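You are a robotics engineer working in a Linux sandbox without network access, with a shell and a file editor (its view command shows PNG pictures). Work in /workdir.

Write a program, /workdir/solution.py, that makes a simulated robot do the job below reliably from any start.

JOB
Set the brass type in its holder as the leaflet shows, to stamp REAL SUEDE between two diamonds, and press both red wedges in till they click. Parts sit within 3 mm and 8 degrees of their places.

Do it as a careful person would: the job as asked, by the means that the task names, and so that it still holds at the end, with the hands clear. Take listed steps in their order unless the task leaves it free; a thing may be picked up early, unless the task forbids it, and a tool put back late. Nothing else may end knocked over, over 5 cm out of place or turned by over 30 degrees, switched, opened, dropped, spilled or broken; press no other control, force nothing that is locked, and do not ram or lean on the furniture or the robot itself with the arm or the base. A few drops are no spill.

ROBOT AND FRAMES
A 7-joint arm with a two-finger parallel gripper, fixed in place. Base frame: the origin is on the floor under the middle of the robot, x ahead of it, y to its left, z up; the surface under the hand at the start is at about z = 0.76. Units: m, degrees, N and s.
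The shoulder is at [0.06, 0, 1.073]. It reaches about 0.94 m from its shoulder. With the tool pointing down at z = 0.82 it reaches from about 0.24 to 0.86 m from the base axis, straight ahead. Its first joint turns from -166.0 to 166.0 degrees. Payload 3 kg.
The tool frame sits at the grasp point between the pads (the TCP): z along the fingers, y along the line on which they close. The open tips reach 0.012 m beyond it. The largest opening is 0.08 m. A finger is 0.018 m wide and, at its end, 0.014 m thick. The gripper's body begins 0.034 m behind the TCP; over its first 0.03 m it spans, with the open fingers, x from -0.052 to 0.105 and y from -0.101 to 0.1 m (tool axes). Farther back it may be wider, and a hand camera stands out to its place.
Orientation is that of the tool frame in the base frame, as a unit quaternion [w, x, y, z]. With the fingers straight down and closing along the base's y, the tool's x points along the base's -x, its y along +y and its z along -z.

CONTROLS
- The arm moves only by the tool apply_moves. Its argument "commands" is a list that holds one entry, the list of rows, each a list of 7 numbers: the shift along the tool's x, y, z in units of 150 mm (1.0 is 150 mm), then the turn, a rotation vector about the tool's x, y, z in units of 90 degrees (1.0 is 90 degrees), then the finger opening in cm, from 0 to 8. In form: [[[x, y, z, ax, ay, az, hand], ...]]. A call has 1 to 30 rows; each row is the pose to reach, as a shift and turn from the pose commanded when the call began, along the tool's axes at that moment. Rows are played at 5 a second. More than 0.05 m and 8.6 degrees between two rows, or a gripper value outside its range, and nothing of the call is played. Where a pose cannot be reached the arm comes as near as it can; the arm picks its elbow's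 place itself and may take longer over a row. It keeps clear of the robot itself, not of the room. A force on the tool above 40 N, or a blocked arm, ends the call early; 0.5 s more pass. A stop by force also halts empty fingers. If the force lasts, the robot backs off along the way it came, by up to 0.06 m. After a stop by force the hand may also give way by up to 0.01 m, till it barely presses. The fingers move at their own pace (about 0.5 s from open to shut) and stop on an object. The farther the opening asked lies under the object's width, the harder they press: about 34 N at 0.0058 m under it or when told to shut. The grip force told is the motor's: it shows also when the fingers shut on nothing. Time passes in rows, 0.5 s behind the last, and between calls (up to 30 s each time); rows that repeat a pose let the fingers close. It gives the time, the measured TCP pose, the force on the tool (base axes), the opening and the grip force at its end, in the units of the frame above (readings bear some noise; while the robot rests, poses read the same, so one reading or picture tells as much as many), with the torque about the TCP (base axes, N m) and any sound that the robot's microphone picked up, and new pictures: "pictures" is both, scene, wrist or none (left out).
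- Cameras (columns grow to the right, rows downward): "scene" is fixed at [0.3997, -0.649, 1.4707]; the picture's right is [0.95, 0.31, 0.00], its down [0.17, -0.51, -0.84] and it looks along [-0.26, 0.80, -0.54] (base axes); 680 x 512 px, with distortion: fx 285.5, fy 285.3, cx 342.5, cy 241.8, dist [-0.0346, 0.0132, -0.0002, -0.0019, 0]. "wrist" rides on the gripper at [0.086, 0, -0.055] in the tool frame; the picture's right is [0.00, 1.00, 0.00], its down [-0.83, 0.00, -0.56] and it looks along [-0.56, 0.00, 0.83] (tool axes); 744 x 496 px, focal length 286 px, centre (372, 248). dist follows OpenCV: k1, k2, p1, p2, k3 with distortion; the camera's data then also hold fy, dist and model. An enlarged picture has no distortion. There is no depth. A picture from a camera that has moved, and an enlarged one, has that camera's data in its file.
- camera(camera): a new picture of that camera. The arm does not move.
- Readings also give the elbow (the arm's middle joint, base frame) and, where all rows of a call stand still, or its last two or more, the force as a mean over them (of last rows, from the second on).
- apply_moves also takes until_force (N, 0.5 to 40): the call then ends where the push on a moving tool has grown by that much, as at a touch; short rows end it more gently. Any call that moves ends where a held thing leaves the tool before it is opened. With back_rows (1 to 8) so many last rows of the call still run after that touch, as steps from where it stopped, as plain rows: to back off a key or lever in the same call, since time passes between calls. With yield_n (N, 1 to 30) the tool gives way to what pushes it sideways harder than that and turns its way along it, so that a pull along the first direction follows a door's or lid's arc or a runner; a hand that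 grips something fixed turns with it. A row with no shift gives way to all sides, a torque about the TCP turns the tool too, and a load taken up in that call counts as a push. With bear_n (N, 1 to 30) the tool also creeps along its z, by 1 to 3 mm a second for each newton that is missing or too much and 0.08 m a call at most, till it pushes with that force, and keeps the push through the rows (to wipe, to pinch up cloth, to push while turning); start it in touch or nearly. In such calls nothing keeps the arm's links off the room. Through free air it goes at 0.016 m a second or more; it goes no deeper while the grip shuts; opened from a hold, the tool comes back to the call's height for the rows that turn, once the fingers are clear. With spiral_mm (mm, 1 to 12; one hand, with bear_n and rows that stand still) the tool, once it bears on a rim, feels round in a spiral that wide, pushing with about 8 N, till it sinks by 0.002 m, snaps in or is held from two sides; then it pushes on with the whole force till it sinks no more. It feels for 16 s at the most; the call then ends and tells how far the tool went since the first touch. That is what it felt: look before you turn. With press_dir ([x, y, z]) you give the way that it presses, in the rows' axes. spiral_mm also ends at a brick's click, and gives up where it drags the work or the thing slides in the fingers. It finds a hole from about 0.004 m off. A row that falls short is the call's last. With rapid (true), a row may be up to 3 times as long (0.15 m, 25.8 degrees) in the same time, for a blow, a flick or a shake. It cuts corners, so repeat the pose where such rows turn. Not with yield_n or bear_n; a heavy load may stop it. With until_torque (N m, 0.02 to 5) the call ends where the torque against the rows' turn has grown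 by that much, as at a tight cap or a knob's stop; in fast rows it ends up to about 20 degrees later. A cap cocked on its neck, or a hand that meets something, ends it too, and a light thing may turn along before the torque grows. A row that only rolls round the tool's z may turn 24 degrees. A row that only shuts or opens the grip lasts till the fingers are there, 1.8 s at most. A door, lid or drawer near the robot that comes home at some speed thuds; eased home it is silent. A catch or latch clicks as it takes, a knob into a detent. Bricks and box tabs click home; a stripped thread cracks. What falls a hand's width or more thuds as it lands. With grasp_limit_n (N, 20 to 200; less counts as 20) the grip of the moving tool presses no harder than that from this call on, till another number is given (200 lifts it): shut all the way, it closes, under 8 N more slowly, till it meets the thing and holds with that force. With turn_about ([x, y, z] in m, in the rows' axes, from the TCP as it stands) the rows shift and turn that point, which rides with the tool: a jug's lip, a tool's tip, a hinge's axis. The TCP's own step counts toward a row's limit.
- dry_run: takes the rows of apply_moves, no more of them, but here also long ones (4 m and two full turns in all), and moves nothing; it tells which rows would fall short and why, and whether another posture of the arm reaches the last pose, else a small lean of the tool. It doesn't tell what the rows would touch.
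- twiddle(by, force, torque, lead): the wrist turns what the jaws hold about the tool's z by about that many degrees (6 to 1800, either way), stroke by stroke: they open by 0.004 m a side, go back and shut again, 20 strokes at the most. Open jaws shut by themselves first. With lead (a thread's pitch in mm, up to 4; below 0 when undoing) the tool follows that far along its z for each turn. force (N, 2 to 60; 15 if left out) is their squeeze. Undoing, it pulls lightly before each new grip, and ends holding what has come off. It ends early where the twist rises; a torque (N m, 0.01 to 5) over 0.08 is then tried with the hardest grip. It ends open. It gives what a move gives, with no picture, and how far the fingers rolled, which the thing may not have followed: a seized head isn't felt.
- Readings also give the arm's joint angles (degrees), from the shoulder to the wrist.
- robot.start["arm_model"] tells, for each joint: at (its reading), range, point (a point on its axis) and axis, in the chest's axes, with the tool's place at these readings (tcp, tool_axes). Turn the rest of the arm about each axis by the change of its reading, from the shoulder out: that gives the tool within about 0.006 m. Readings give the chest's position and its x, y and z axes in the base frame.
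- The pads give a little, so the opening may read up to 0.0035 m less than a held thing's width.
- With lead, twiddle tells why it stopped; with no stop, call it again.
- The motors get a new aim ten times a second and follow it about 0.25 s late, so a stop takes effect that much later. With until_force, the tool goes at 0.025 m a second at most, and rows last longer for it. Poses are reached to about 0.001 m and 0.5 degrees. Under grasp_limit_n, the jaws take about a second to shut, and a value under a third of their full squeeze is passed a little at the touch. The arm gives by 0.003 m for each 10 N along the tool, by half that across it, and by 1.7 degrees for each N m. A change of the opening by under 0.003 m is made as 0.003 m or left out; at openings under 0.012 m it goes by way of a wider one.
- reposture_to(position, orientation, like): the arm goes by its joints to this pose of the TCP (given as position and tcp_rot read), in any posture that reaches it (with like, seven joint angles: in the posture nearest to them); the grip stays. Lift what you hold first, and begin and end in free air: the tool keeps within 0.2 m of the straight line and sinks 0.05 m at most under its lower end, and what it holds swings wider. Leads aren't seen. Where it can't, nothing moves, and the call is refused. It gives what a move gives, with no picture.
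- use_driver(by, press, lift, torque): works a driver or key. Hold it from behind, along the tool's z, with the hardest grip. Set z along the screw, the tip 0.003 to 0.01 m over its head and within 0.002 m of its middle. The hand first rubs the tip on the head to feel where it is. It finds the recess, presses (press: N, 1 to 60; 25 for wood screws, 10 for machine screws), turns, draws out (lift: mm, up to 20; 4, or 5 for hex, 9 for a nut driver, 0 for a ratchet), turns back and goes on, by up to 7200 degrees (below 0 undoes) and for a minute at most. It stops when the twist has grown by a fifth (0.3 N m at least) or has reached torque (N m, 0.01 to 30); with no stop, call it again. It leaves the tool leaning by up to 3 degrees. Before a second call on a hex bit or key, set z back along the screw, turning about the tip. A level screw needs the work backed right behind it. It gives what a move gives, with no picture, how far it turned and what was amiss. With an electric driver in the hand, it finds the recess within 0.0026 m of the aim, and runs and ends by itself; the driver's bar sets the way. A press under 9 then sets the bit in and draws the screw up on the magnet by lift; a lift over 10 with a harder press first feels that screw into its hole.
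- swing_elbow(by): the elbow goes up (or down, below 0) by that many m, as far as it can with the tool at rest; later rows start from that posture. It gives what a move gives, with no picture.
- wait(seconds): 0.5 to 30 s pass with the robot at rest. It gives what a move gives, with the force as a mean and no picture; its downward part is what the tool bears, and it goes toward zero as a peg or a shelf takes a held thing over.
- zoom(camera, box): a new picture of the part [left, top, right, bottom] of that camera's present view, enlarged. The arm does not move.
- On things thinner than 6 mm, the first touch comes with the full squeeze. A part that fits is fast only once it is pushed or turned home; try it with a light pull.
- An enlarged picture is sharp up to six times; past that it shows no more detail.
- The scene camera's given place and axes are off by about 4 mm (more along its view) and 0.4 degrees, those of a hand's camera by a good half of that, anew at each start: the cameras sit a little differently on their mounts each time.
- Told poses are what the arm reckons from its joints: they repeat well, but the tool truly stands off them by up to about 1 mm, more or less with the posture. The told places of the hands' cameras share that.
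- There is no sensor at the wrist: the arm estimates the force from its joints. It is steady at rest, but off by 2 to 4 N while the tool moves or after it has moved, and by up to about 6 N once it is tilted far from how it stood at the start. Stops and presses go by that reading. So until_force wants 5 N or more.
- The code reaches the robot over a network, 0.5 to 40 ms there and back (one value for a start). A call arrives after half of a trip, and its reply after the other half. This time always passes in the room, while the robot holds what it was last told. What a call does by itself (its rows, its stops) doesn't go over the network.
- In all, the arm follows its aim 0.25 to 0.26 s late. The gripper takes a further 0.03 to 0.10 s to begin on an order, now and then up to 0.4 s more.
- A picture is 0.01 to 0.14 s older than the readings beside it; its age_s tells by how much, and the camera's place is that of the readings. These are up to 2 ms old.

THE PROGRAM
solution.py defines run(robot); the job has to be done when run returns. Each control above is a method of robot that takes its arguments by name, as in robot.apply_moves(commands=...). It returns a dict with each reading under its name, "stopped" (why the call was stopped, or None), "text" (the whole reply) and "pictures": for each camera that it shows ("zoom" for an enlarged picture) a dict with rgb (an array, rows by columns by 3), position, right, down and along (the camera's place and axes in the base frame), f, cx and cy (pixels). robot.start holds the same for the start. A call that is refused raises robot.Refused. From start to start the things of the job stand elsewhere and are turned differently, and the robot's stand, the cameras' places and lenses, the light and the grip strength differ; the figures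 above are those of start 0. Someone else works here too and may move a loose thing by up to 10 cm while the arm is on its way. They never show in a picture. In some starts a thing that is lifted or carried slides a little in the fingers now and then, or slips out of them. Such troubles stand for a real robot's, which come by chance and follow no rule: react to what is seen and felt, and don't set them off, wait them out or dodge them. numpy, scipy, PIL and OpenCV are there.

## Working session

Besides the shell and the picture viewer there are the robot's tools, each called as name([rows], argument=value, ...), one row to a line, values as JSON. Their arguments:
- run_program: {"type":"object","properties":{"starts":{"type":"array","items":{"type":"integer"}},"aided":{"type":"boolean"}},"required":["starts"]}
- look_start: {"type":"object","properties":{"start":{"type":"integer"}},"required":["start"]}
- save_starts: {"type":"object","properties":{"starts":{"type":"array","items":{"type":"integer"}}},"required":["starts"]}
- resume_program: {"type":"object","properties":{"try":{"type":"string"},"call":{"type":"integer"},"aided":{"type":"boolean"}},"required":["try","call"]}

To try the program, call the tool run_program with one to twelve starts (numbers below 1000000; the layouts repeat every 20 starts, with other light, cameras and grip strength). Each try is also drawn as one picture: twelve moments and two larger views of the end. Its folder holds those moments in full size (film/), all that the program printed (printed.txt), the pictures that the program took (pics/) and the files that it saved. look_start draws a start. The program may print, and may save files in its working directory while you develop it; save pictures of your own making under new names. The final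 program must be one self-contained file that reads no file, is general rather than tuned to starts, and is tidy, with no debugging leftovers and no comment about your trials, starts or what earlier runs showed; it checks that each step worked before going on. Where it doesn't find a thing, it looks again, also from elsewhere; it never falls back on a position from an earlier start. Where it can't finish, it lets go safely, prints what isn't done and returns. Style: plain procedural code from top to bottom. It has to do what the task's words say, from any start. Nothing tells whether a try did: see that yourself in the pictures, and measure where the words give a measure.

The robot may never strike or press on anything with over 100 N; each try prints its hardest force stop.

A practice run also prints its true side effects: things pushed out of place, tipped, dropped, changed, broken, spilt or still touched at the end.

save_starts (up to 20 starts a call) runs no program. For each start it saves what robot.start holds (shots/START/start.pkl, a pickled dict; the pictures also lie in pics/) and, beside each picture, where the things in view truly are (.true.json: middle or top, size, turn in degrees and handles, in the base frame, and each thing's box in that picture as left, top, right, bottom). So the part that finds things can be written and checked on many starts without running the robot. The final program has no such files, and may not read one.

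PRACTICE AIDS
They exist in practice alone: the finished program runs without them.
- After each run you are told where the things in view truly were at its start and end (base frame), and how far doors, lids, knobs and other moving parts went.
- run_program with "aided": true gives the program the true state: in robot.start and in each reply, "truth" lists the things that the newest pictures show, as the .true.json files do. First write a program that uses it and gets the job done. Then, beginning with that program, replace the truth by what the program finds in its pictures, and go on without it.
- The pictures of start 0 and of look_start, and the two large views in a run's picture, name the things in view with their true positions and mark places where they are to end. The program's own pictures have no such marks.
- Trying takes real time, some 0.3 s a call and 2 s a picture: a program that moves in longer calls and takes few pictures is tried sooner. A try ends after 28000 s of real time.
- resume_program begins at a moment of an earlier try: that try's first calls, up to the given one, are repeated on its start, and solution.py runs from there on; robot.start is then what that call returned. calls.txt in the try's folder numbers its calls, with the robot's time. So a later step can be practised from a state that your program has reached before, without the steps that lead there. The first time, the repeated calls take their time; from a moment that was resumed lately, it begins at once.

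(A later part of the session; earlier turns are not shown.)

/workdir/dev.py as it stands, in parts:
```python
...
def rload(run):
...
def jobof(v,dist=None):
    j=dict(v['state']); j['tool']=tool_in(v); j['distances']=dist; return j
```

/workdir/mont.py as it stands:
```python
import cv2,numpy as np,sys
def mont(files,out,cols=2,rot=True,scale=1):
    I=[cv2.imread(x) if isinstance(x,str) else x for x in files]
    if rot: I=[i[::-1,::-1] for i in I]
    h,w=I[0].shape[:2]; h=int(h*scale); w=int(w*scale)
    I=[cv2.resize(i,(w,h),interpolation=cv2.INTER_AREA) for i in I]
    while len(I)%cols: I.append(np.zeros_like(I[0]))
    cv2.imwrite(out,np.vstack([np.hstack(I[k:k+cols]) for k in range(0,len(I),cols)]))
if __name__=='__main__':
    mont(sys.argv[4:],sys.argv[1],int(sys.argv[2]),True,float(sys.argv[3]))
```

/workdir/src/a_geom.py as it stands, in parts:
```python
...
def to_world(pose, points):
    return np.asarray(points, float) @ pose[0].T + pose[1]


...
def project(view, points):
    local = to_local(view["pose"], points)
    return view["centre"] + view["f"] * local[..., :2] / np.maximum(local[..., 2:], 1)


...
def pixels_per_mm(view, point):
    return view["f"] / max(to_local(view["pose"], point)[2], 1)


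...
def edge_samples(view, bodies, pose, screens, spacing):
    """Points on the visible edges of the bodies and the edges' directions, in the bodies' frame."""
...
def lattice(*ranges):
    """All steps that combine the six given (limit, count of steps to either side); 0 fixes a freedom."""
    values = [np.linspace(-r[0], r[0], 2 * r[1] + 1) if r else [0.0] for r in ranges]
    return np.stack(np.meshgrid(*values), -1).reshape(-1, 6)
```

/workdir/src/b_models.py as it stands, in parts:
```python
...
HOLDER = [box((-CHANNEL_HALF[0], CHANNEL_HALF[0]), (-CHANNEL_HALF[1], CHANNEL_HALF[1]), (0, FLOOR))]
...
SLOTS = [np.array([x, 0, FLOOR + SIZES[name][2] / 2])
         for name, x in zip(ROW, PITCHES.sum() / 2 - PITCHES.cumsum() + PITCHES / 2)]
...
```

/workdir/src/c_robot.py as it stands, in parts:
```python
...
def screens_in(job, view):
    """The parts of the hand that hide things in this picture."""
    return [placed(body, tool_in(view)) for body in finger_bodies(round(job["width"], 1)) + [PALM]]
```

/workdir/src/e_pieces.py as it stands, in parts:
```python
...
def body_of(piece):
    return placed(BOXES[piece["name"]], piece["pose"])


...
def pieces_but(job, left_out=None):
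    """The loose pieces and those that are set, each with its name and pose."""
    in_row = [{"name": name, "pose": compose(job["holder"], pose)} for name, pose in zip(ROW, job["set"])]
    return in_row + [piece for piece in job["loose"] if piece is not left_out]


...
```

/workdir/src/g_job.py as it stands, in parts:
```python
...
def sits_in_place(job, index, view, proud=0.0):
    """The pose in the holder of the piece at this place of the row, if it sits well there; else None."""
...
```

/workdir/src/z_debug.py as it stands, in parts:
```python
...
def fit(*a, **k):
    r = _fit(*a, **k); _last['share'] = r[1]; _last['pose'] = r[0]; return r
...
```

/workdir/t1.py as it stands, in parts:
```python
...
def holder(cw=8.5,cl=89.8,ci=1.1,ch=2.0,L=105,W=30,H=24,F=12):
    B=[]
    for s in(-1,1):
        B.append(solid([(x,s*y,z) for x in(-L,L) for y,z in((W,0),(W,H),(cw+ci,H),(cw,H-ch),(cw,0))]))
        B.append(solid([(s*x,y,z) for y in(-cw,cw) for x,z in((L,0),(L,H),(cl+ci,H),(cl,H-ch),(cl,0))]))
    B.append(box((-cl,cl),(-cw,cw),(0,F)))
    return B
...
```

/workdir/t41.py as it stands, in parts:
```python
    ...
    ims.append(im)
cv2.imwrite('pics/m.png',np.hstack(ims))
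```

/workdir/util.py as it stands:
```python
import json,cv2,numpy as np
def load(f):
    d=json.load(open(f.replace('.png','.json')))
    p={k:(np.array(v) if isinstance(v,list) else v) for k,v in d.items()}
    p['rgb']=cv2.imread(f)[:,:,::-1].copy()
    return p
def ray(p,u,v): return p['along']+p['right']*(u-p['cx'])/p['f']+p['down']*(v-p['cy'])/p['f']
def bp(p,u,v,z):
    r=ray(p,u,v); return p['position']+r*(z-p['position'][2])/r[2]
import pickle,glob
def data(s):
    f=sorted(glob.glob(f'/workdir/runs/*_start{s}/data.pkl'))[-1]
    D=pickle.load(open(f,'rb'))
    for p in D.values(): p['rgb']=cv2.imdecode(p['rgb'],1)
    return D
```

run_program(starts=[110,111,112,113,114,115,116,117,118,119])

```text
start 110: the program ran to its end; ended at 515 s after 449 calls; force stops 0; side effects: none; picture: runs/030_start110/film.png
truly, at the start (base frame, m): diamond type middle [0.385, 0.708, 0.781], turned -45.0 degrees; letter r type middle [0.572, 0.334, 0.781], turned -45.0 degrees; letter e type middle [0.292, 0.614, 0.781], turned -45.0 degrees; letter a type middle [0.296, 0.732, 0.781], turned 159.0 degrees; letter l type middle [0.416, 0.677, 0.781], turned -45.0 degrees; blank spacer middle [0.609, 0.315, 0.778], turned -29.0 degrees; letter s type middle [0.627, 0.4, 0.781], turned 38.0 degrees; letter u type middle [0.339, 0.661, 0.781], turned -45.0 degrees; letter e type middle [0.308, 0.692, 0.781], turned -45.0 degrees; letter d type middle [0.542, 0.365, 0.781], turned -45.0 degrees; letter e type middle [0.665, 0.428, 0.781], turned -45.0 degrees; diamond type middle [0.635, 0.458, 0.781], turned -45.0 degrees; red locking wedge middle [0.369, 0.631, 0.779], turned -45.0 degrees; red locking wedge middle [0.678, 0.339, 0.777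], turned -20.0 degrees; letter b type middle [0.322, 0.584, 0.781], turned -45.0 degrees
truly, at the end (base frame, m): diamond type middle [0.457, 0.593, 0.795], turned 135.0 degrees; letter r type middle [0.542, 0.507, 0.795], turned -45.0 degrees; letter e type middle [0.483, 0.567, 0.795], turned -45.0 degrees; letter a type middle [0.525, 0.524, 0.795], turned -45.0 degrees; letter l type middle [0.517, 0.532, 0.795], turned -45.0 degrees; blank spacer middle [0.508, 0.541, 0.792], turned 135.0 degrees; letter s type middle [0.5, 0.55, 0.795], turned -45.0 degrees; letter u type middle [0.491, 0.558, 0.795], turned -45.0 degrees; letter e type middle [0.534, 0.515, 0.795], turned -45.0 degrees; letter d type middle [0.474, 0.575, 0.795], turned -45.0 degrees; letter e type middle [0.465, 0.584, 0.795], turned -45.0 degrees; diamond type middle [0.551, 0.498, 0.795], turned 135.0 degrees; red locking wedge middle [0.561, 0.488, 0.793], turned -135.0 degrees; red locking wedge middle [0.446, 0.603, 0.793], turned 135.0 degrees; type holder middle [0.474, 0.517, 0.781], turned -45.0 degrees; type board middle [0.479, 0.521, 0.764], turned -45.0 degrees
Done: the row is set and both wedges have clicked.

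start 111: the program ran to its end; ended at 619 s after 544 calls; force stops 0; side effects: none; picture: runs/030_start111/film.png
truly, at the start (base frame, m): diamond type middle [0.244, 0.708, 0.781], turned -45.0 degrees; letter r type middle [0.431, 0.334, 0.781], turned -45.0 degrees; letter e type middle [0.165, 0.615, 0.781], turned -53.0 degrees; letter a type middle [0.136, 0.722, 0.781], turned -45.0 degrees; letter l type middle [0.274, 0.677, 0.781], turned -45.0 degrees; blank spacer middle [0.537, 0.493, 0.766], turned 40.0 degrees; letter s type middle [0.477, 0.381, 0.781], turned -45.0 degrees; letter u type middle [0.197, 0.661, 0.781], turned -45.0 degrees; letter e type middle [0.167, 0.692, 0.781], turned -45.0 degrees; letter d type middle [0.4, 0.365, 0.781], turned -45.0 degrees; letter e type middle [0.508, 0.418, 0.781], turned -98.0 degrees; diamond type middle [0.494, 0.458, 0.781], turned -45.0 degrees; red locking wedge middle [0.228, 0.631, 0.779], turned -45.0 degrees; red locking wedge middle [0.561, 0.32, 0.777], turned -17.0 degrees; letter o type middle [0.491, 0.274, 0.781], turned -45.0 degrees; letter f type middle [0.508, 0.351, 0.781], turned -45.0 degrees
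truly, at the end (base frame, m): diamond type middle [0.314, 0.593, 0.795], turned -45.0 degrees; letter r type middle [0.4, 0.507, 0.795], turned -45.0 degrees; letter e type middle [0.34, 0.568, 0.795], turned -45.0 degrees; letter a type middle [0.383, 0.525, 0.795], turned -45.0 degrees; letter l type middle [0.375, 0.533, 0.795], turned -45.0 degrees; blank spacer middle [0.365, 0.542, 0.792], turned 135.0 degrees; letter s type middle [0.357, 0.551, 0.795], turned -45.0 degrees; letter u type middle [0.349, 0.56, 0.795], turned -45.0 degrees; letter e type middle [0.392, 0.516, 0.795], turned -45.0 degrees; letter d type middle [0.332, 0.577, 0.795], turned -45.0 degrees; letter e type middle [0.323, 0.585, 0.795], turned -45.0 degrees; diamond type middle [0.409, 0.499, 0.795], turned -45.0 degrees; red locking wedge middle [0.419, 0.489, 0.793], turned 45.0 degrees; red locking wedge middle [0.305, 0.603, 0.793], turned 135.0 degrees; type holder middle [0.333, 0.517, 0.781], turned -45.0 degrees; type board middle [0.337, 0.521, 0.764], turned -45.0 degrees
Done: the row is set and both wedges have clicked.

start 112: the program ran to its end; ended at 576 s after 528 calls; force stops 0; side effects: none; picture: runs/030_start112/film.png
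truly, at the start (base frame, m): diamond type middle [0.279, 0.531, 0.781], turned -45.0 degrees; letter r type middle [0.466, 0.158, 0.781], turned -45.0 degrees; letter e type middle [0.186, 0.438, 0.781], turned -45.0 degrees; letter a type middle [0.153, 0.557, 0.781], turned -78.0 degrees; letter l type middle [0.31, 0.501, 0.781], turned -45.0 degrees; blank spacer middle [0.546, 0.221, 0.778], turned 26.0 degrees; letter s type middle [0.513, 0.205, 0.781], turned -45.0 degrees; letter u type middle [0.232, 0.484, 0.781], turned -45.0 degrees; letter e type middle [0.22, 0.511, 0.781], turned 87.0 degrees; letter d type middle [0.436, 0.188, 0.781], turned -45.0 degrees; letter e type middle [0.559, 0.251, 0.781], turned -45.0 degrees; diamond type middle [0.529, 0.282, 0.781], turned -45.0 degrees; red locking wedge middle [0.263, 0.454, 0.779], turned -45.0 degrees; red locking wedge middle [0.573, 0.144, 0.779], turned -45.0 degrees; letter b type middle [0.216, 0.407, 0.781], turned -45.0 degrees
truly, at the end (base frame, m): diamond type middle [0.35, 0.417, 0.795], turned 135.0 degrees; letter r type middle [0.437, 0.331, 0.795], turned -45.0 degrees; letter e type middle [0.428, 0.339, 0.795], turned -45.0 degrees; letter a type middle [0.42, 0.348, 0.795], turned -45.0 degrees; letter l type middle [0.411, 0.356, 0.795], turned -45.0 degrees; blank spacer middle [0.403, 0.365, 0.792], turned 135.0 degrees; letter s type middle [0.394, 0.373, 0.795], turned -45.0 degrees; letter u type middle [0.385, 0.381, 0.795], turned -45.0 degrees; letter e type middle [0.359, 0.407, 0.795], turned -45.0 degrees; letter d type middle [0.368, 0.399, 0.795], turned -45.0 degrees; letter e type middle [0.376, 0.391, 0.795], turned -45.0 degrees; diamond type middle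 [0.445, 0.322, 0.795], turned -45.0 degrees; red locking wedge middle [0.455, 0.312, 0.793], turned -135.0 degrees; red locking wedge middle [0.34, 0.427, 0.793], turned -45.0 degrees; type holder middle [0.368, 0.34, 0.781], turned -45.0 degrees; type board middle [0.373, 0.345, 0.764], turned -45.0 degrees
Done: the row is set and both wedges have clicked.

start 113: the program ran to its end; ended at 528 s after 458 calls; force stops 0; side effects: none; picture: runs/030_start113/film.png
truly, at the start (base frame, m): diamond type middle [0.244, 0.637, 0.781], turned -45.0 degrees; letter r type middle [0.431, 0.264, 0.781], turned -45.0 degrees; letter e type middle [0.15, 0.544, 0.781], turned -45.0 degrees; letter a type middle [0.136, 0.651, 0.781], turned -45.0 degrees; letter l type middle [0.274, 0.607, 0.781], turned -45.0 degrees; blank spacer middle [0.583, 0.295, 0.778], turned -50.0 degrees; letter s type middle [0.477, 0.311, 0.781], turned -45.0 degrees; letter u type middle [0.197, 0.591, 0.781], turned -45.0 degrees; letter e type middle [0.167, 0.621, 0.781], turned -45.0 degrees; letter d type middle [0.415, 0.302, 0.781], turned 162.0 degrees; letter e type middle [0.524, 0.357, 0.781], turned -45.0 degrees; diamond type middle [0.493, 0.388, 0.781], turned -45.0 degrees; red locking wedge middle [0.227, 0.56, 0.779], turned -45.0 degrees; red locking wedge middle [0.538, 0.25, 0.779], turned -45.0 degrees; letter o type middle [0.491, 0.203, 0.781], turned -45.0 degrees; letter f type middle [0.508, 0.28, 0.781], turned -45.0 degrees
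truly, at the end (base frame, m): diamond type middle [0.314, 0.523, 0.795], turned -45.0 degrees; letter r type middle [0.4, 0.437, 0.795], turned -45.0 degrees; letter e type middle [0.392, 0.445, 0.795], turned -45.0 degrees; letter a type middle [0.383, 0.454, 0.795], turned -45.0 degrees; letter l type middle [0.375, 0.462, 0.795], turned -45.0 degrees; blank spacer middle [0.366, 0.471, 0.792], turned 135.0 degrees; letter s type middle [0.358, 0.479, 0.795], turned -45.0 degrees; letter u type middle [0.349, 0.488, 0.795], turned -45.0 degrees; letter e type middle [0.341, 0.497, 0.795], turned -45.0 degrees; letter d type middle [0.332, 0.505, 0.795], turned -45.0 degrees; letter e type middle [0.323, 0.514, 0.795], turned -45.0 degrees; diamond type middle [0.409, 0.428, 0.795], turned -45.0 degrees; red locking wedge middle [0.419, 0.418, 0.793], turned 45.0 degrees; red locking wedge middle [0.304, 0.533, 0.793], turned 135.0 degrees; type holder middle [0.333, 0.446, 0.781], turned -45.0 degrees; type board middle [0.337, 0.451, 0.764], turned -45.0 degrees
Done: the row is set and both wedges have clicked.

start 114: the program ran to its end; ended at 569 s after 498 calls; force stops 0; side effects: none; picture: runs/030_start114/film.png
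truly, at the start (base frame, m): diamond type middle [0.222, 0.634, 0.781], turned 91.0 degrees; letter r type middle [0.431, 0.264, 0.781], turned -45.0 degrees; letter e type middle [0.15, 0.544, 0.781], turned -45.0 degrees; letter a type middle [0.136, 0.651, 0.781], turned -45.0 degrees; letter l type middle [0.274, 0.607, 0.781], turned -45.0 degrees; blank spacer middle [0.636, 0.315, 0.769], turned 175.0 degrees; letter s type middle [0.477, 0.311, 0.781], turned -45.0 degrees; letter u type middle [0.197, 0.591, 0.781], turned -45.0 degrees; letter e type middle [0.167, 0.621, 0.781], turned -45.0 degrees; letter d type middle [0.4, 0.294, 0.781], turned -45.0 degrees; letter e type middle [0.524, 0.357, 0.781], turned -45.0 degrees; diamond type middle [0.493, 0.388, 0.781], turned -45.0 degrees; red locking wedge middle [0.227, 0.56, 0.779], turned -45.0 degrees; red locking wedge middle [0.538, 0.25, 0.779], turned -45.0 degrees; letter b type middle [0.181, 0.513, 0.781], turned -45.0 degrees; type board middle [0.337, 0.451, 0.764], turned -45.0 degrees
truly, at the end (base frame, m): diamond type middle [0.315, 0.522, 0.795], turned -45.0 degrees; letter r type middle [0.401, 0.436, 0.795], turned -45.0 degrees; letter e type middle [0.324, 0.513, 0.795], turned -45.0 degrees; letter a type middle [0.384, 0.453, 0.795], turned -45.0 degrees; letter l type middle [0.376, 0.462, 0.795], turned -45.0 degrees; blank spacer middle [0.367, 0.471, 0.792], turned -45.0 degrees; letter s type middle [0.358, 0.479, 0.795], turned -45.0 degrees; letter u type middle [0.349, 0.488, 0.795], turned -45.0 degrees; letter e type middle [0.392, 0.445, 0.795], turned -45.0 degrees; letter d type middle [0.333, 0.505, 0.795], turned -45.0 degrees; letter e type middle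 [0.341, 0.496, 0.795], turned -45.0 degrees; diamond type middle [0.41, 0.428, 0.795], turned 135.0 degrees; red locking wedge middle [0.419, 0.418, 0.793], turned -135.0 degrees; red locking wedge middle [0.305, 0.533, 0.793], turned 135.0 degrees; type holder middle [0.333, 0.446, 0.781], turned -45.0 degrees; type board middle [0.337, 0.451, 0.764], turned -45.0 degrees
Done: the row is set and both wedges have clicked.

start 115: the program ran to its end; ended at 636 s after 579 calls; force stops 0; side effects: none; picture: runs/030_start115/film.png
truly, at the start (base frame, m): diamond type middle [0.202, 0.655, 0.781], turned 126.0 degrees; letter r type middle [0.406, 0.31, 0.781], turned 99.0 degrees; letter e type middle [0.115, 0.579, 0.781], turned -45.0 degrees; letter l type middle [0.239, 0.642, 0.781], turned -45.0 degrees; blank spacer middle [0.409, 0.203, 0.766], turned -103.0 degrees; letter s type middle [0.442, 0.346, 0.781], turned -45.0 degrees; letter u type middle [0.162, 0.626, 0.781], turned -45.0 degrees; letter d type middle [0.356, 0.339, 0.781], turned -132.0 degrees; letter e type middle [0.489, 0.392, 0.781], turned -45.0 degrees; diamond type middle [0.458, 0.423, 0.781], turned -45.0 degrees; red locking wedge middle [0.192, 0.595, 0.779], turned -45.0 degrees; red locking wedge middle [0.503, 0.285, 0.779], turned -45.0 degrees; type holder middle [0.298, 0.482, 0.781], turned -45.0 degrees; letter p type middle [0.412, 0.376, 0.781], turned -45.0 degrees; type board middle [0.302, 0.486, 0.764], turned -45.0 degrees; letter f type middle [0.472, 0.315, 0.781], turned -45.0 degrees
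truly, at the end (base frame, m): diamond type middle [0.28, 0.558, 0.795], turned 135.0 degrees; letter r type middle [0.365, 0.472, 0.795], turned -45.0 degrees; letter e type middle [0.305, 0.532, 0.795], turned -45.0 degrees; letter a type middle [0.348, 0.489, 0.795], turned -45.0 degrees; letter l type middle [0.34, 0.497, 0.795], turned -45.0 degrees; blank spacer middle [0.331, 0.506, 0.792], turned 135.0 degrees; letter s type middle [0.323, 0.514, 0.795], turned -45.0 degrees; letter u type middle [0.314, 0.523, 0.795], turned -45.0 degrees; letter e type middle [0.288, 0.549, 0.795], turned -45.0 degrees; letter d type middle [0.297, 0.54, 0.795], turned -45.0 degrees; letter e type middle [0.356, 0.48, 0.795], turned -45.0 degrees; diamond type middle [0.374, 0.463, 0.795], turned -45.0 degrees; red locking wedge middle [0.384, 0.453, 0.793], turned -135.0 degrees; red locking wedge middle [0.269, 0.568, 0.793], turned 45.0 degrees; type holder middle [0.298, 0.482, 0.781], turned -45.0 degrees; type board middle [0.302, 0.486, 0.764], turned -45.0 degrees
Done: the row is set and both wedges have clicked.

start 116: the program ran to its end; ended at 597 s after 541 calls; force stops 0; side effects: none; picture: runs/030_start116/film.png
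truly, at the start (base frame, m): diamond type middle [0.279, 0.531, 0.781], turned -45.0 degrees; letter r type middle [0.466, 0.158, 0.781], turned -45.0 degrees; letter e type middle [0.186, 0.462, 0.781], turned -106.0 degrees; letter a type middle [0.172, 0.545, 0.781], turned -45.0 degrees; letter l type middle [0.31, 0.501, 0.781], turned -45.0 degrees; blank spacer middle [0.631, 0.231, 0.778], turned -108.0 degrees; letter s type middle [0.513, 0.205, 0.781], turned -45.0 degrees; letter u type middle [0.232, 0.484, 0.781], turned -45.0 degrees; letter e type middle [0.202, 0.515, 0.781], turned -45.0 degrees; letter d type middle [0.436, 0.188, 0.781], turned -45.0 degrees; letter e type middle [0.559, 0.251, 0.781], turned -45.0 degrees; diamond type middle [0.542, 0.288, 0.781], turned 83.0 degrees; red locking wedge middle [0.263, 0.454, 0.779], turned -45.0 degrees; red locking wedge middle [0.577, 0.165, 0.777], turned 148.0 degrees; letter b type middle [0.216, 0.407, 0.781], turned -45.0 degrees; type holder middle [0.368, 0.34, 0.781], turned -45.0 degrees
truly, at the end (base frame, m): diamond type middle [0.445, 0.322, 0.795], turned -45.0 degrees; letter r type middle [0.436, 0.33, 0.795], turned -45.0 degrees; letter e type middle [0.359, 0.408, 0.795], turned -45.0 degrees; letter a type middle [0.419, 0.347, 0.795], turned -45.0 degrees; letter l type middle [0.411, 0.356, 0.795], turned -45.0 degrees; blank spacer middle [0.402, 0.364, 0.792], turned -45.0 degrees; letter s type middle [0.394, 0.373, 0.795], turned -45.0 degrees; letter u type middle [0.386, 0.382, 0.795], turned -45.0 degrees; letter e type middle [0.377, 0.39, 0.795], turned -45.0 degrees; letter d type middle [0.368, 0.398, 0.795], turned -45.0 degrees; letter e type middle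 [0.428, 0.339, 0.795], turned -45.0 degrees; diamond type middle [0.35, 0.417, 0.795], turned -46.0 degrees; red locking wedge middle [0.455, 0.312, 0.793], turned 45.0 degrees; red locking wedge middle [0.34, 0.427, 0.793], turned -135.0 degrees; type holder middle [0.368, 0.34, 0.781], turned -45.0 degrees; type board middle [0.373, 0.345, 0.764], turned -45.0 degrees
Done: the row is set and both wedges have clicked.

start 117: the program ran to its end; ended at 551 s after 475 calls; force stops 0; side effects: none; picture: runs/030_start117/film.png
truly, at the start (base frame, m): diamond type middle [0.279, 0.602, 0.781], turned -45.0 degrees; letter r type middle [0.485, 0.231, 0.781], turned 43.0 degrees; letter e type middle [0.204, 0.513, 0.781], turned 45.0 degrees; letter a type middle [0.172, 0.616, 0.781], turned -45.0 degrees; letter l type middle [0.31, 0.571, 0.781], turned -45.0 degrees; blank spacer middle [0.313, 0.334, 0.778], turned 7.0 degrees; letter s type middle [0.528, 0.284, 0.781], turned 130.0 degrees; letter u type middle [0.255, 0.554, 0.781], turned 120.0 degrees; letter e type middle [0.202, 0.585, 0.781], turned -45.0 degrees; letter d type middle [0.451, 0.27, 0.781], turned -170.0 degrees; letter e type middle [0.571, 0.327, 0.781], turned -10.0 degrees; diamond type middle [0.529, 0.352, 0.781], turned -45.0 degrees; red locking wedge middle [0.282, 0.52, 0.777], turned 153.0 degrees; red locking wedge middle [0.573, 0.214, 0.779], turned -45.0 degrees; letter o type middle [0.527, 0.168, 0.781], turned -45.0 degrees; letter f type middle [0.543, 0.245, 0.781], turned -45.0 degrees
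truly, at the end (base frame, m): diamond type middle [0.35, 0.487, 0.795], turned -45.0 degrees; letter r type middle [0.436, 0.401, 0.795], turned -45.0 degrees; letter e type middle [0.359, 0.478, 0.795], turned -45.0 degrees; letter a type middle [0.419, 0.418, 0.795], turned -45.0 degrees; letter l type middle [0.411, 0.427, 0.795], turned -45.0 degrees; blank spacer middle [0.402, 0.435, 0.792], turned -45.0 degrees; letter s type middle [0.394, 0.444, 0.795], turned -45.0 degrees; letter u type middle [0.385, 0.452, 0.795], turned -45.0 degrees; letter e type middle [0.428, 0.41, 0.795], turned -45.0 degrees; letter d type middle [0.368, 0.469, 0.795], turned -45.0 degrees; letter e type middle [0.376, 0.461, 0.795], turned -45.0 degrees; diamond type middle [0.445, 0.393, 0.795], turned 135.0 degrees; red locking wedge middle [0.34, 0.497, 0.793], turned 45.0 degrees; red locking wedge middle [0.455, 0.383, 0.793], turned -135.0 degrees; type holder middle [0.368, 0.411, 0.781], turned -45.0 degrees; type board middle [0.373, 0.415, 0.764], turned -45.0 degrees
Done: the row is set and both wedges have clicked.

start 118: the program ran to its end; ended at 583 s after 516 calls; force stops 0; side effects: none; picture: runs/030_start118/film.png
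truly, at the start (base frame, m): diamond type middle [0.404, 0.666, 0.781], turned 104.0 degrees; letter r type middle [0.607, 0.299, 0.781], turned -45.0 degrees; letter e type middle [0.327, 0.579, 0.781], turned -45.0 degrees; letter a type middle [0.313, 0.687, 0.781], turned -45.0 degrees; letter l type middle [0.451, 0.642, 0.781], turned -45.0 degrees; blank spacer middle [0.571, 0.287, 0.778], turned -159.0 degrees; letter s type middle [0.654, 0.346, 0.781], turned -45.0 degrees; letter u type middle [0.374, 0.626, 0.781], turned -45.0 degrees; letter e type middle [0.344, 0.656, 0.781], turned -45.0 degrees; letter d type middle [0.577, 0.33, 0.781], turned -45.0 degrees; letter e type middle [0.701, 0.392, 0.781], turned -45.0 degrees; diamond type middle [0.67, 0.423, 0.781], turned -45.0 degrees; red locking wedge middle [0.404, 0.595, 0.779], turned -45.0 degrees; red locking wedge middle [0.708, 0.291, 0.777], turned 53.0 degrees; letter p type middle [0.624, 0.376, 0.781], turned -45.0 degrees; type board middle [0.514, 0.486, 0.764], turned -45.0 degrees
truly, at the end (base frame, m): diamond type middle [0.492, 0.557, 0.795], turned 135.0 degrees; letter r type middle [0.578, 0.472, 0.795], turned -45.0 degrees; letter e type middle [0.57, 0.48, 0.795], turned -45.0 degrees; letter a type middle [0.561, 0.489, 0.795], turned -45.0 degrees; letter l type middle [0.553, 0.498, 0.795], turned -45.0 degrees; blank spacer middle [0.544, 0.506, 0.792], turned 135.0 degrees; letter s type middle [0.536, 0.515, 0.795], turned -45.0 degrees; letter u type middle [0.527, 0.523, 0.795], turned -45.0 degrees; letter e type middle [0.518, 0.532, 0.795], turned -45.0 degrees; letter d type middle [0.51, 0.54, 0.795], turned -45.0 degrees; letter e type middle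 [0.501, 0.549, 0.795], turned -45.0 degrees; diamond type middle [0.586, 0.463, 0.795], turned 135.0 degrees; red locking wedge middle [0.596, 0.453, 0.793], turned -134.0 degrees; red locking wedge middle [0.482, 0.568, 0.793], turned -45.0 degrees; type holder middle [0.51, 0.482, 0.781], turned -45.0 degrees; type board middle [0.514, 0.486, 0.764], turned -45.0 degrees
Done: the row is set and both wedges have clicked.

start 119: the program ran to its end; ended at 690 s after 630 calls; force stops 0; side effects: none; picture: runs/030_start119/film.png
truly, at the start (base frame, m): diamond type middle [0.314, 0.637, 0.781], turned -45.0 degrees; letter r type middle [0.501, 0.264, 0.781], turned -45.0 degrees; letter e type middle [0.221, 0.544, 0.781], turned -45.0 degrees; letter a type middle [0.207, 0.64, 0.781], turned -23.0 degrees; letter l type middle [0.345, 0.622, 0.781], turned -8.0 degrees; blank spacer middle [0.583, 0.415, 0.778], turned -161.0 degrees; letter s type middle [0.548, 0.311, 0.781], turned -45.0 degrees; letter u type middle [0.268, 0.591, 0.781], turned -45.0 degrees; letter e type middle [0.237, 0.621, 0.781], turned -45.0 degrees; letter d type middle [0.471, 0.294, 0.781], turned -45.0 degrees; letter e type middle [0.595, 0.357, 0.781], turned -45.0 degrees; diamond type middle [0.564, 0.388, 0.781], turned -45.0 degrees; red locking wedge middle [0.298, 0.56, 0.779], turned -45.0 degrees; red locking wedge middle [0.609, 0.25, 0.779], turned -45.0 degrees; letter b type middle [0.252, 0.513, 0.781], turned -45.0 degrees
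truly, at the end (base frame, m): diamond type middle [0.386, 0.523, 0.795], turned -45.0 degrees; letter r type middle [0.472, 0.437, 0.795], turned -45.0 degrees; letter e type middle [0.394, 0.514, 0.795], turned -45.0 degrees; letter a type middle [0.455, 0.454, 0.795], turned -45.0 degrees; letter l type middle [0.446, 0.462, 0.795], turned -46.0 degrees; blank spacer middle [0.438, 0.471, 0.792], turned -46.0 degrees; letter s type middle [0.429, 0.48, 0.795], turned -45.0 degrees; letter u type middle [0.42, 0.488, 0.795], turned -45.0 degrees; letter e type middle [0.411, 0.497, 0.795], turned -45.0 degrees; letter d type middle [0.403, 0.506, 0.795], turned -45.0 degrees; letter e type middle [0.463, 0.445, 0.795], turned -46.0 degrees; diamond type middle [0.48, 0.428, 0.795], turned -45.0 degrees; red locking wedge middle [0.49, 0.418, 0.793], turned -135.0 degrees; red locking wedge middle [0.375, 0.533, 0.793], turned 135.0 degrees; type holder middle [0.404, 0.447, 0.781], turned -45.0 degrees; type board middle [0.408, 0.451, 0.764], turned -45.0 degrees
Done: the row is set and both wedges have clicked.
```

```bash
cd /workdir; python3 odd.py 030 | grep -v straighten_arm | cut -c1-150 | head -90
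```

```text
## 030_start110 514.0  end 14
    .s .s .s .s .s .m.s .s .s .s .s .s .s .m.s .t.s
## 030_start111 618.4  end 14
   [2 R]  114.6 note_new_pieces -> D[191.5 -63.8 11. ] y29 1.83 
   [4 A]  197.2 refit_holder -> True 0.75 [-1.69 0.49 -1.03] -45.18 
   [6 spacer]  324.1 refit_holder -> True 0.79 [-1.69 0.19 -0.93] -45.11 
   [7 S]  370.6 refit_holder -> True 0.77 [-1.76 0.58 -0.94] -45.19 
   [8 U]  393.8 refit_holder -> True 0.73 [-1.9 -0.16 -1.21] -44.99 
   [9 E]  417.8 refit_holder -> True 0.83 [-1.91 0.12 -0.97] -45.02 
   [10 D]  428.7 inspect -> v108 None 
   [10 D]  442.6 survey -> v120 n=8 wedg
   [10 D]  462.0 refit_holder -> True 0.75 [-1.91 0.03 -0.99] -44.95 
   [11 E]  485.9 refit_holder -> True 0.82 [-1.91 0.33 -0.78] -45.24 
   [13 wedge]  542.8 check_row -> [] [-0.6 -1.1 -0.9 -0.7 -0.4 -0.4 -1.6 -1.5 -1.5 -1.3 -1.1 -1.9 -1.8] 
   [13 wedge]  601.0 refit_holder -> True 0.80 [-1.87 0.72 -0.2 ] -45.15 
   [13 wedge]  618.4 check_row -> [] [-1.9 -2.4 -2.1 -1.8 -1.5 -1.2 -2.3 -2. -1.8 -1.5 -1.2 -0.9 -0.5 -0.2] 
    .s .s ..m.s .s .s .m.s .m.t.s .m.s .s .s ..s .s .m.s .t.s
## 030_start112 575.5  end 14
   [1 diamond]  98.1 inspect -> v43 None 
   [1 diamond]  111.3 survey -> v63 n=17 spac
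   [6 spacer]  266.4 note_reading -> stopped in row 7: the held thing left the tool | None | F[0.2, -0.8, 0.1] w0.0 [136.6 16.2 68.4] 
   [6 spacer]  266.4 insert -> False 
   [6 spacer]  280.1 survey -> v108 n=12 spa
   [13 wedge]  544.6 check_row -> [] [-1.7 -1.3 -1. -0.7 -0.4 -0.1 -0. 0.3 0.2 -0. 0.1 0.5 -0.2] 
   [13 wedge]  571.4 survey -> v176 n=4 B[-1
    .s ..s .s .s .s .m.s .s.m.t.s .s .s .s .s .s .m.s .s
## 030_start113 527.1  end 14
    .s .s .s .s .s .m.s .m.s .s .s .s .s .s .m.s .m.s
## 030_start114 568.8  end 14
   [12 diamond]  419.9 note_reading -> stopped in row 12: the held thing left the tool | None | F[0.6, -0.5, -0.3] w0.0 [-149.8 -4.2 67.6] 
   [12 diamond]  419.9 park -> False B[-154.8 -101.5 10.6] y0 1.86 
   [12 diamond]  429.7 survey -> v117 n=6 type
   [13 wedge]  564.7 survey -> v151 n=4 B[-1
    .s .s .s .s .s .m.s .m..s .s .s .s .s .s .m.tr.s .m.s
## 030_start115 635.1  end 14
   [4 A]  174.9 note_reading -> stopped in row 5: the held thing left the tool | None | F[-0.4, 1.7, 0.4] w2.1 [-259.4 10. 68.1] 
   [4 A]  174.9 insert -> False 
   [4 A]  186.6 survey -> v78 n=14 L[-1
   [12 diamond]  479.9 note_reading -> stopped in row 4: the held thing left the tool | None | F[-0.3, 0.2, 0.6] w0.0 [-153.9 -5. 57.5] 
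   [12 diamond]  479.9 pick -> False set [-153.6 -5.4 24.3] y90 p0 cost 1.0 open 26 w0.0 
   [12 diamond]  489.6 survey -> v147 n=6 diam
   [12 diamond]  503.5 note_reading -> stopped in row 5: the held thing left the tool | None | F[-0.7, 0.8, 0.6] w9.3 [-153. -3.2 67.7] 
   [12 diamond]  503.5 pick -> False set [-153.6 -3.1 24.3] y92 p0 cost 1.2 open 26 w9.3 
   [12 diamond]  512.7 survey -> v158 n=6 diam
   [13 wedge]  631.1 survey -> v188 n=4 B[-1
    .s .s .s .s rr..s.s .m.s .m.t.s .s rr..s .s .s .s .m.X.X.s .m.s
## 030_start116 596.9  end 14
   [1 diamond]  93.3 inspect -> v41 None 
   [1 diamond]  107.0 survey -> v59 n=17 wedg
   [7 S]  341.6 note_reading -> stopped in row 9: TOUCH | None | F[0.0, 0.6, 0.4] w15.2 [-12.3 -0.1 38.9] 
   [11 E]  435.4 note_reading -> stopped in row 9: TOUCH | None | F[-0.4, -1.2, -0.4] w15.2 [-62.2 -0. 38.4] 
    .s ..m.s .s .s .s .m.s .m.s .s .s .s .s .s .m.s .m.t.s
## 030_start117 550.1  end 14
   [10 D]  364.0 note_reading -> stopped in row 9: TOUCH | None | F[1.3, 2.0, -0.5] w15.4 [-48.8 -0.1 38.8] 
    .s .s .s .s .s .m.s .s .s .s .s .s .s .m.s .mr.t.s
## 030_start118 582.6  end 14
   [9 E]  326.9 note_reading -> stopped in row 5: the held thing left the tool | None | F[0.2, -1.7, 1.0] w0.0 [193.7 31.2 60.2] 
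   [9 E]  326.9 pick -> False set [192.7 31.1 24.3] y135 p0 cost 1.0 open 26 w0.0 
   [9 E]  338.6 survey -> v99 n=9 wedge
   [12 diamond]  451.9 refit_holder -> True 0.80 [1.6 0.44 0.64] -44.80 
   [13 wedge]  578.4 survey -> v152 n=4 B[-1
    .s .s .s .s .s .m.s .s .s .s .X.s .s .s .m.s .m.t.s
## 030_start119 689.3  end 14
   [2 R]  151.8 note_reading -> stopped in row 11: the held thing left the tool | None | F[-1.4, -0.9, -1.0] w0.0 [ 82. -50.8 68.9] 
   [2 R]  151.8 insert -> False 
   [2 R]  164.7 survey -> v69 n=16 spac
   [8 U]  354.9 note_reading -> stopped in row 5: the held thing left the tool | None | F[0.2, 1.1, 0.5] w0.0 [-202.7 -35.7 68.5] 
   [8 U]  354.9 pick -> False set [-202.6 -35.3 24.3] y135 p0 cost 1.0 open 26 w0.0 
   [8 U]  365.6 survey -> v119 n=10 B[-
   [8 U]  372.9 inspect -> v121 None 
   [8 U]  383.8 survey -> v136 n=10 U[-
   [9 E]  440.8 note_reading -> stopped in row 5: the held thing left the tool | None | F[-1.5, -0.2, 0.0] w3.4 [-202.2 -102. 67.9] 
   [9 E]  440.8 pick -> False set [-202.5 -101.4 24.3] y135 p-0 cost 1.0 open 26 w3.4 
   [9 E]  452.3 survey -> v158 n=9 type
   [13 wedge]  685.0 survey -> v213 n=4 B[-1
    .s .m.s .s.s .s .s .m.s .s .s rr..X...m.s .X.s .s .mr.t..s .m.s .s
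```

View /workdir/runs/030_start119/film.png

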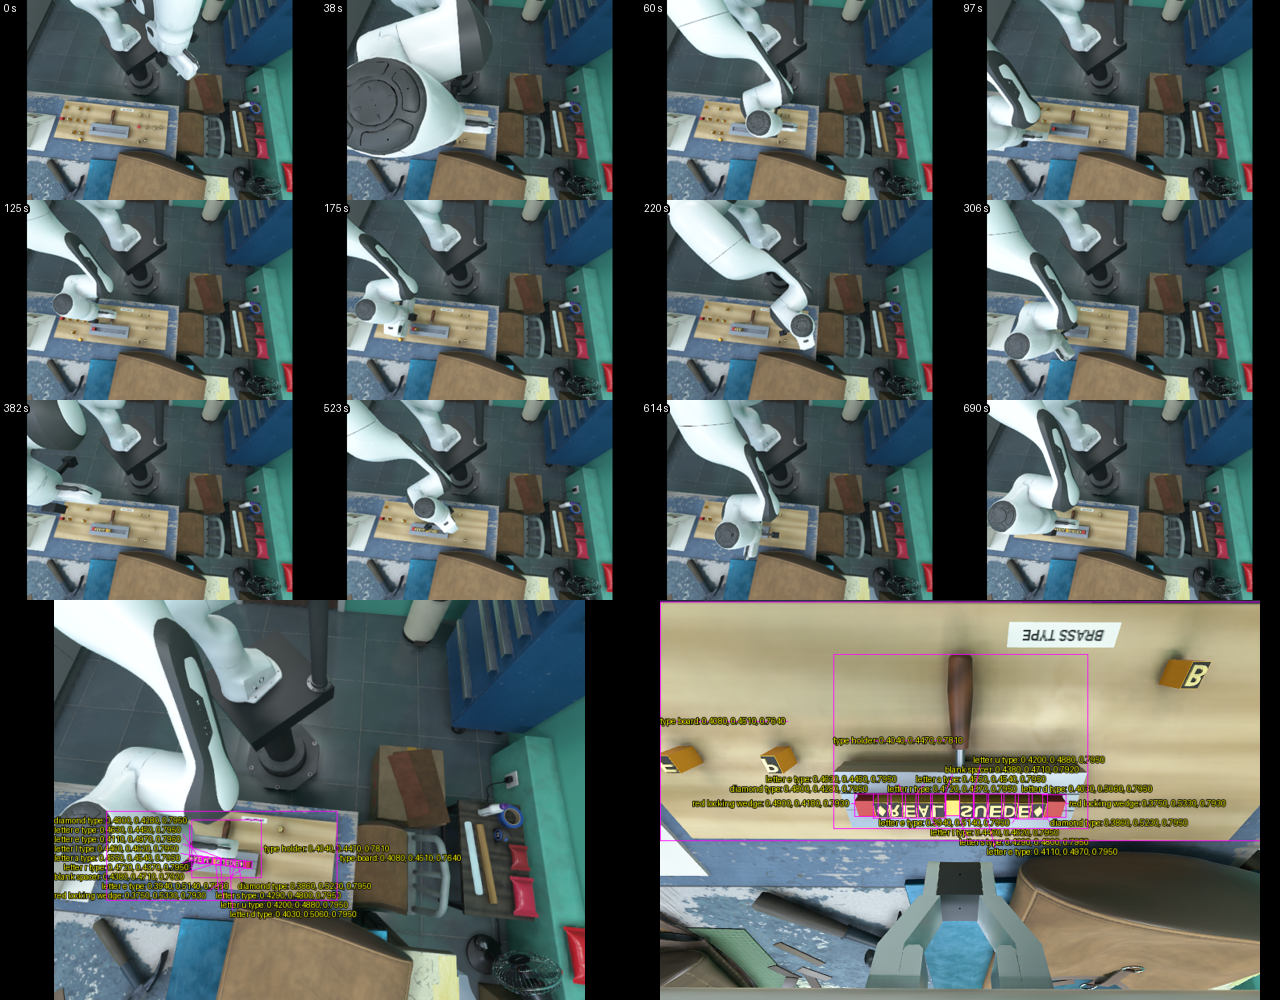

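```bash
cd /workdir && cat > t43.py <<'E'
from dev import *
A=[]
for d in sorted(sum([glob.glob(f'/workdir/runs/{a}*') for a in sys.argv[1:]],[])):
    run=d.split('/')[-1]; V,_=rload(run)
    for l in open(d+'/log.txt'):
        w=l.split()
        if len(w)>2 and w[1]=='check_row':
            ks=[k for k,v in enumerate(V.raw) if abs(v['time']-float(w[0]))<.06][-4:]
            v=V[ks[0]]; j=jobof(v); holder=j['holder']
            screens = screens_in(j, v) + [body_of(piece) for piece in pieces_but(j)]
            out=[]
            for spread,lat in (((2, 2, 0.1, 0, 0, 0.5),lattice((3, 6), (3, 6), 0, 0, 0, (1, 2))),((2, 2, 2, 0, 0, 0.5),lattice((3, 6), (3, 6), (2.5,5), 0, 0, (1, 2)))):
                pose, share, _ = fit([v], HOLDER, holder, spread, lat, screens, holder[0])
                jj=dict(j,holder=pose); xs=[]
                for i in (0,1,6,12):
                    s=sits_in_place(jj,i,V[ks[1+i//5]]); xs.append(s[1]-SLOTS[i] if s else np.full(3,np.nan))
                xs=np.array(xs); out.append(np.r_[share,pose[1][2]-769,xs[:,0],np.abs(xs[:,1]).max()])
            A.append(out)
            if np.abs(out[0]-out[1])[2:].max()>.6 or np.isnan(out).any(): print(run[-8:],w[0],out[0].round(1),out[1].round(1),'%.2f %.2f'%(out[0][0],out[1][0]))
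            for k in ks: V.raw[k]['image']=None
A=np.array(A); print(len(A)); print(np.nanmean(A,0)); print(np.nanstd(A,0)); print(np.nanmin(A,0)); print(np.nanmax(A,0))
E
timeout 570 python3 t43.py 028 029 030
```

```text
_start81 513.6 [ 0.8  0.2 -1.4 -1.8 -0.6  0.2  0.9] [ 0.8 -0.5 -0.4 -1.   0.   0.4  0.9] 0.77 0.78
start100 473.0 [ 0.7 -0.1 -0.3  0.   0.1  0.8  0.6] [ 0.7  0.9 -1.5 -1.1 -0.7  0.4  0.5] 0.70 0.70
start104 588.0 [ 0.7  0.3 -0.7 -0.4  0.3  0.5  0.5] [ 0.7  1.3 -1.9 -1.5 -0.3  0.2  0.4] 0.70 0.70
start104 620.6 [ 0.7  0.3 -0.3 -0.   0.6  0.7  0.4] [ 0.7  1.5 -1.8 -1.4 -0.   0.4  0.4] 0.70 0.69
start109 520.0 [ 0.8 -0.  -0.3 -0.   0.9  0.1  0.3] [ 0.8  1.1 -1.6 -1.2  0.3 -0.2  0.3] 0.77 0.76
start110 435.9 [ 0.7  0.5 -0.8 -0.5  0.5  1.1  0.2] [ 0.7  1.3 -1.8 -1.4 -0.1  0.8  0.3] 0.73 0.74
start111 596.6 [ 0.6  0.2 -0.1 -0.6 -1.2 -0.2  0.4] [ 0.7  1.6 -1.9 -2.2 -2.3 -0.6  0.4] 0.65 0.66
start111 618.4 [ 0.8  1.3 -1.9 -2.4 -2.3 -0.6  0.3] [ 0.7  0.5 -0.7 -1.3 -1.5 -0.2  0.3] 0.76 0.75
start112 513.5 [ 0.8  0.1 -0.7 -0.4  0.5 -0.2  0.4] [ 0.8  0.8 -1.8 -1.4  0.1 -0.6  0.4] 0.76 0.76
start112 544.6 [ 0.7  1.  -1.7 -1.3  0.3 -0.2  0.5] [ 0.7  0.2 -0.6 -0.2  0.9  0.2  0.5] 0.72 0.72
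start115 541.5 [ 0.8  0.6 -1.5 -1.2 -0.5  0.1  0.9] [ 0.8 -0.3 -0.3 -0.3  0.   0.3  0.9] 0.76 0.77
start115 635.1 [ 0.8  1.2 -1.2 -0.9 -0.3  0.4  0.6] [0.8 0.2 0.  0.2 0.4 0.7 0.5] 0.75 0.77
69
[[ 0.74  0.09 -0.52 -0.43  0.35  0.56  0.48]
 [ 0.74  0.05 -0.52 -0.44  0.33  0.52  0.48]]
[[0.03 0.44 0.37 0.42 0.58 0.75 0.22]
 [0.03 0.61 0.48 0.47 0.6  0.75 0.22]]
[[ 0.65 -1.12 -1.94 -2.38 -2.28 -1.73  0.19]
 [ 0.66 -1.52 -1.92 -2.23 -2.3  -1.74  0.19]]
[[0.79 1.34 0.74 0.25 1.39 2.24 1.27]
 [0.8  1.57 0.83 0.32 1.44 2.26 1.3 ]]
```

```bash
cd /workdir && python3 - <<'E'
s=open('t43.py').read()
s=s.replace("V,_=rload(run)\n","V,_=rload(run); H0=[v for v in V.raw if 'board' in v['state']][0]['state']['holder']\n")
s=s.replace("for spread,lat in (((2, 2, 0.1, 0, 0, 0.5),lattice((3, 6), (3, 6), 0, 0, 0, (1, 2))),((2, 2, 2, 0, 0, 0.5),lattice((3, 6), (3, 6), (2.5,5), 0, 0, (1, 2)))):","for holder,spread,lat in ((holder,(2, 2, 0.1, 0, 0, 0.5),lattice((3, 6), (3, 6), 0, 0, 0, (1, 2))),(H0,(2, 2, 0.02, 0, 0, 0.5),lattice((3, 6), (3, 6), 0, 0, 0, (1, 2)))):")
open('t44.py','w').write(s)
E
timeout 570 python3 t44.py 028 029 030
```

```text
start104 554.6 [ 0.8  0.5 -0.4 -0.2  0.5  0.7  0.8] [ 0.8  1.1 -1.2 -0.9 -0.2  0.5  0.8] 0.75 0.76
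start104 588.0 [ 0.7  0.3 -0.7 -0.4  0.3  0.5  0.5] [ 0.7  1.1 -0.4  0.   1.   1.5  0.4] 0.70 0.71
start104 620.6 [ 0.7  0.3 -0.3 -0.   0.6  0.7  0.4] [ 0.7  1.1 -1.3 -0.9  0.1  0.5  0.4] 0.70 0.69
start107 412.5 [ 0.8  0.3 -0.6 -0.6 -0.1 -0.5  0.3] [ 0.8  1.2 -1.8 -1.7 -0.9 -0.8  0.3] 0.76 0.77
start107 496.7 [ 0.7  0.4 -0.3 -0.3  0.2  0.1  0.3] [ 0.7  1.2 -1.3 -1.2 -0.3 -0.2  0.3] 0.69 0.70
start107 517.3 [ 0.7  0.4 -0.5 -0.5  0.  -0.   0.5] [ 0.7  1.2 -1.7 -1.6 -0.5 -0.5  0.5] 0.72 0.73
start111 542.8 [ 0.8  0.  -0.6 -1.1 -1.6 -1.7  0.3] [ 0.7  1.4 -2.2 -2.6 -2.6 -2.   0.2] 0.75 0.72
start111 596.6 [ 0.6  0.2 -0.1 -0.6 -1.2 -0.2  0.4] [ 0.7  1.4 -1.7 -2.1 -2.2 -0.6  0.4] 0.65 0.66
start112 544.6 [ 0.7  1.  -1.7 -1.3  0.3 -0.2  0.5] [ 0.7  0.1 -0.5 -0.2  0.9  0.2  0.5] 0.72 0.72
start113 454.0 [ 0.8  0.1 -0.5 -0.3  0.4 -0.3  0.3] [ 0.8  1.  -1.7 -1.4 -0.3 -0.6  0.3] 0.77 0.77
start113 506.7 [ 0.7  0.2 -0.4 -0.2  0.5 -0.1  0.2] [ 0.7  1.  -1.5 -1.2 -0.4 -0.4  0.2] 0.72 0.72
start113 527.1 [ 0.7  0.  -0.3 -0.1  0.5  0.1  0.3] [0.7 1.  0.  0.4 1.3 1.3 0.3] 0.74 0.73
start115 635.1 [ 0.8  1.2 -1.2 -0.9 -0.3  0.4  0.6] [ 0.8  0.3 -0.   0.2  0.3  0.7  0.6] 0.75 0.77
69
[[ 0.74  0.09 -0.52 -0.43  0.35  0.56  0.48]
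 [ 0.74  0.06 -0.54 -0.46  0.3   0.52  0.48]]
[[0.03 0.44 0.37 0.42 0.58 0.75 0.22]
 [0.03 0.64 0.57 0.63 0.74 0.79 0.22]]
[[ 0.65 -1.12 -1.94 -2.38 -2.28 -1.73  0.19]
 [ 0.65 -1.16 -2.16 -2.55 -2.56 -2.05  0.17]]
[[0.79 1.34 0.74 0.25 1.39 2.24 1.27]
 [0.8  1.43 0.95 0.43 1.46 2.13 1.29]]
```

```bash
cd /workdir && cat > t45.py <<'E'
from dev import *
rows=[]
for run in ('029_start107','030_start111','030_start113'):
    V,_=rload(run); n=len(V); v0=V[n-4]; j=jobof(V.raw[n-3]); holder=j['holder']; tiles=[]
    for k,x in ((n-4,100),(n-4,-100),(n-3,100),(n-1,-100)):
        v=V[k]; c=project(v,to_world(holder,[x,0,24])); half=36*pixels_per_mm(v,to_world(holder,[x,0,24]))*(1 if k==n-4 else .5)
        s=300/(2*half)
        M=np.array([[s,0,150-s*c[0]],[0,s,150-s*c[1]]])
        im=cv2.warpAffine(np.clip(v['image'],0,255).astype(np.uint8)[:,:,::-1],M,(300,300),flags=cv2.INTER_CUBIC)
        im=np.ascontiguousarray(im)
        p,_=edge_samples(v,HOLDER,holder,[body_of(q) for q in pieces_but(j)],9/s)
        for u in project(v,to_world(holder,p)): cv2.circle(im,tuple(np.rint(M@np.r_[u,1]).astype(int).tolist()),0,(0,0,255),-1)
        tiles.append(im)
    rows.append(np.hstack(tiles)); print(run,holder[1][2]-769)
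cv2.imwrite('pics/m.png',np.vstack(rows))
E
python3 t45.py
```

```text
029_start107 0.36180742718568126
030_start111 1.3392887901540007
030_start113 0.04642861157344669
```

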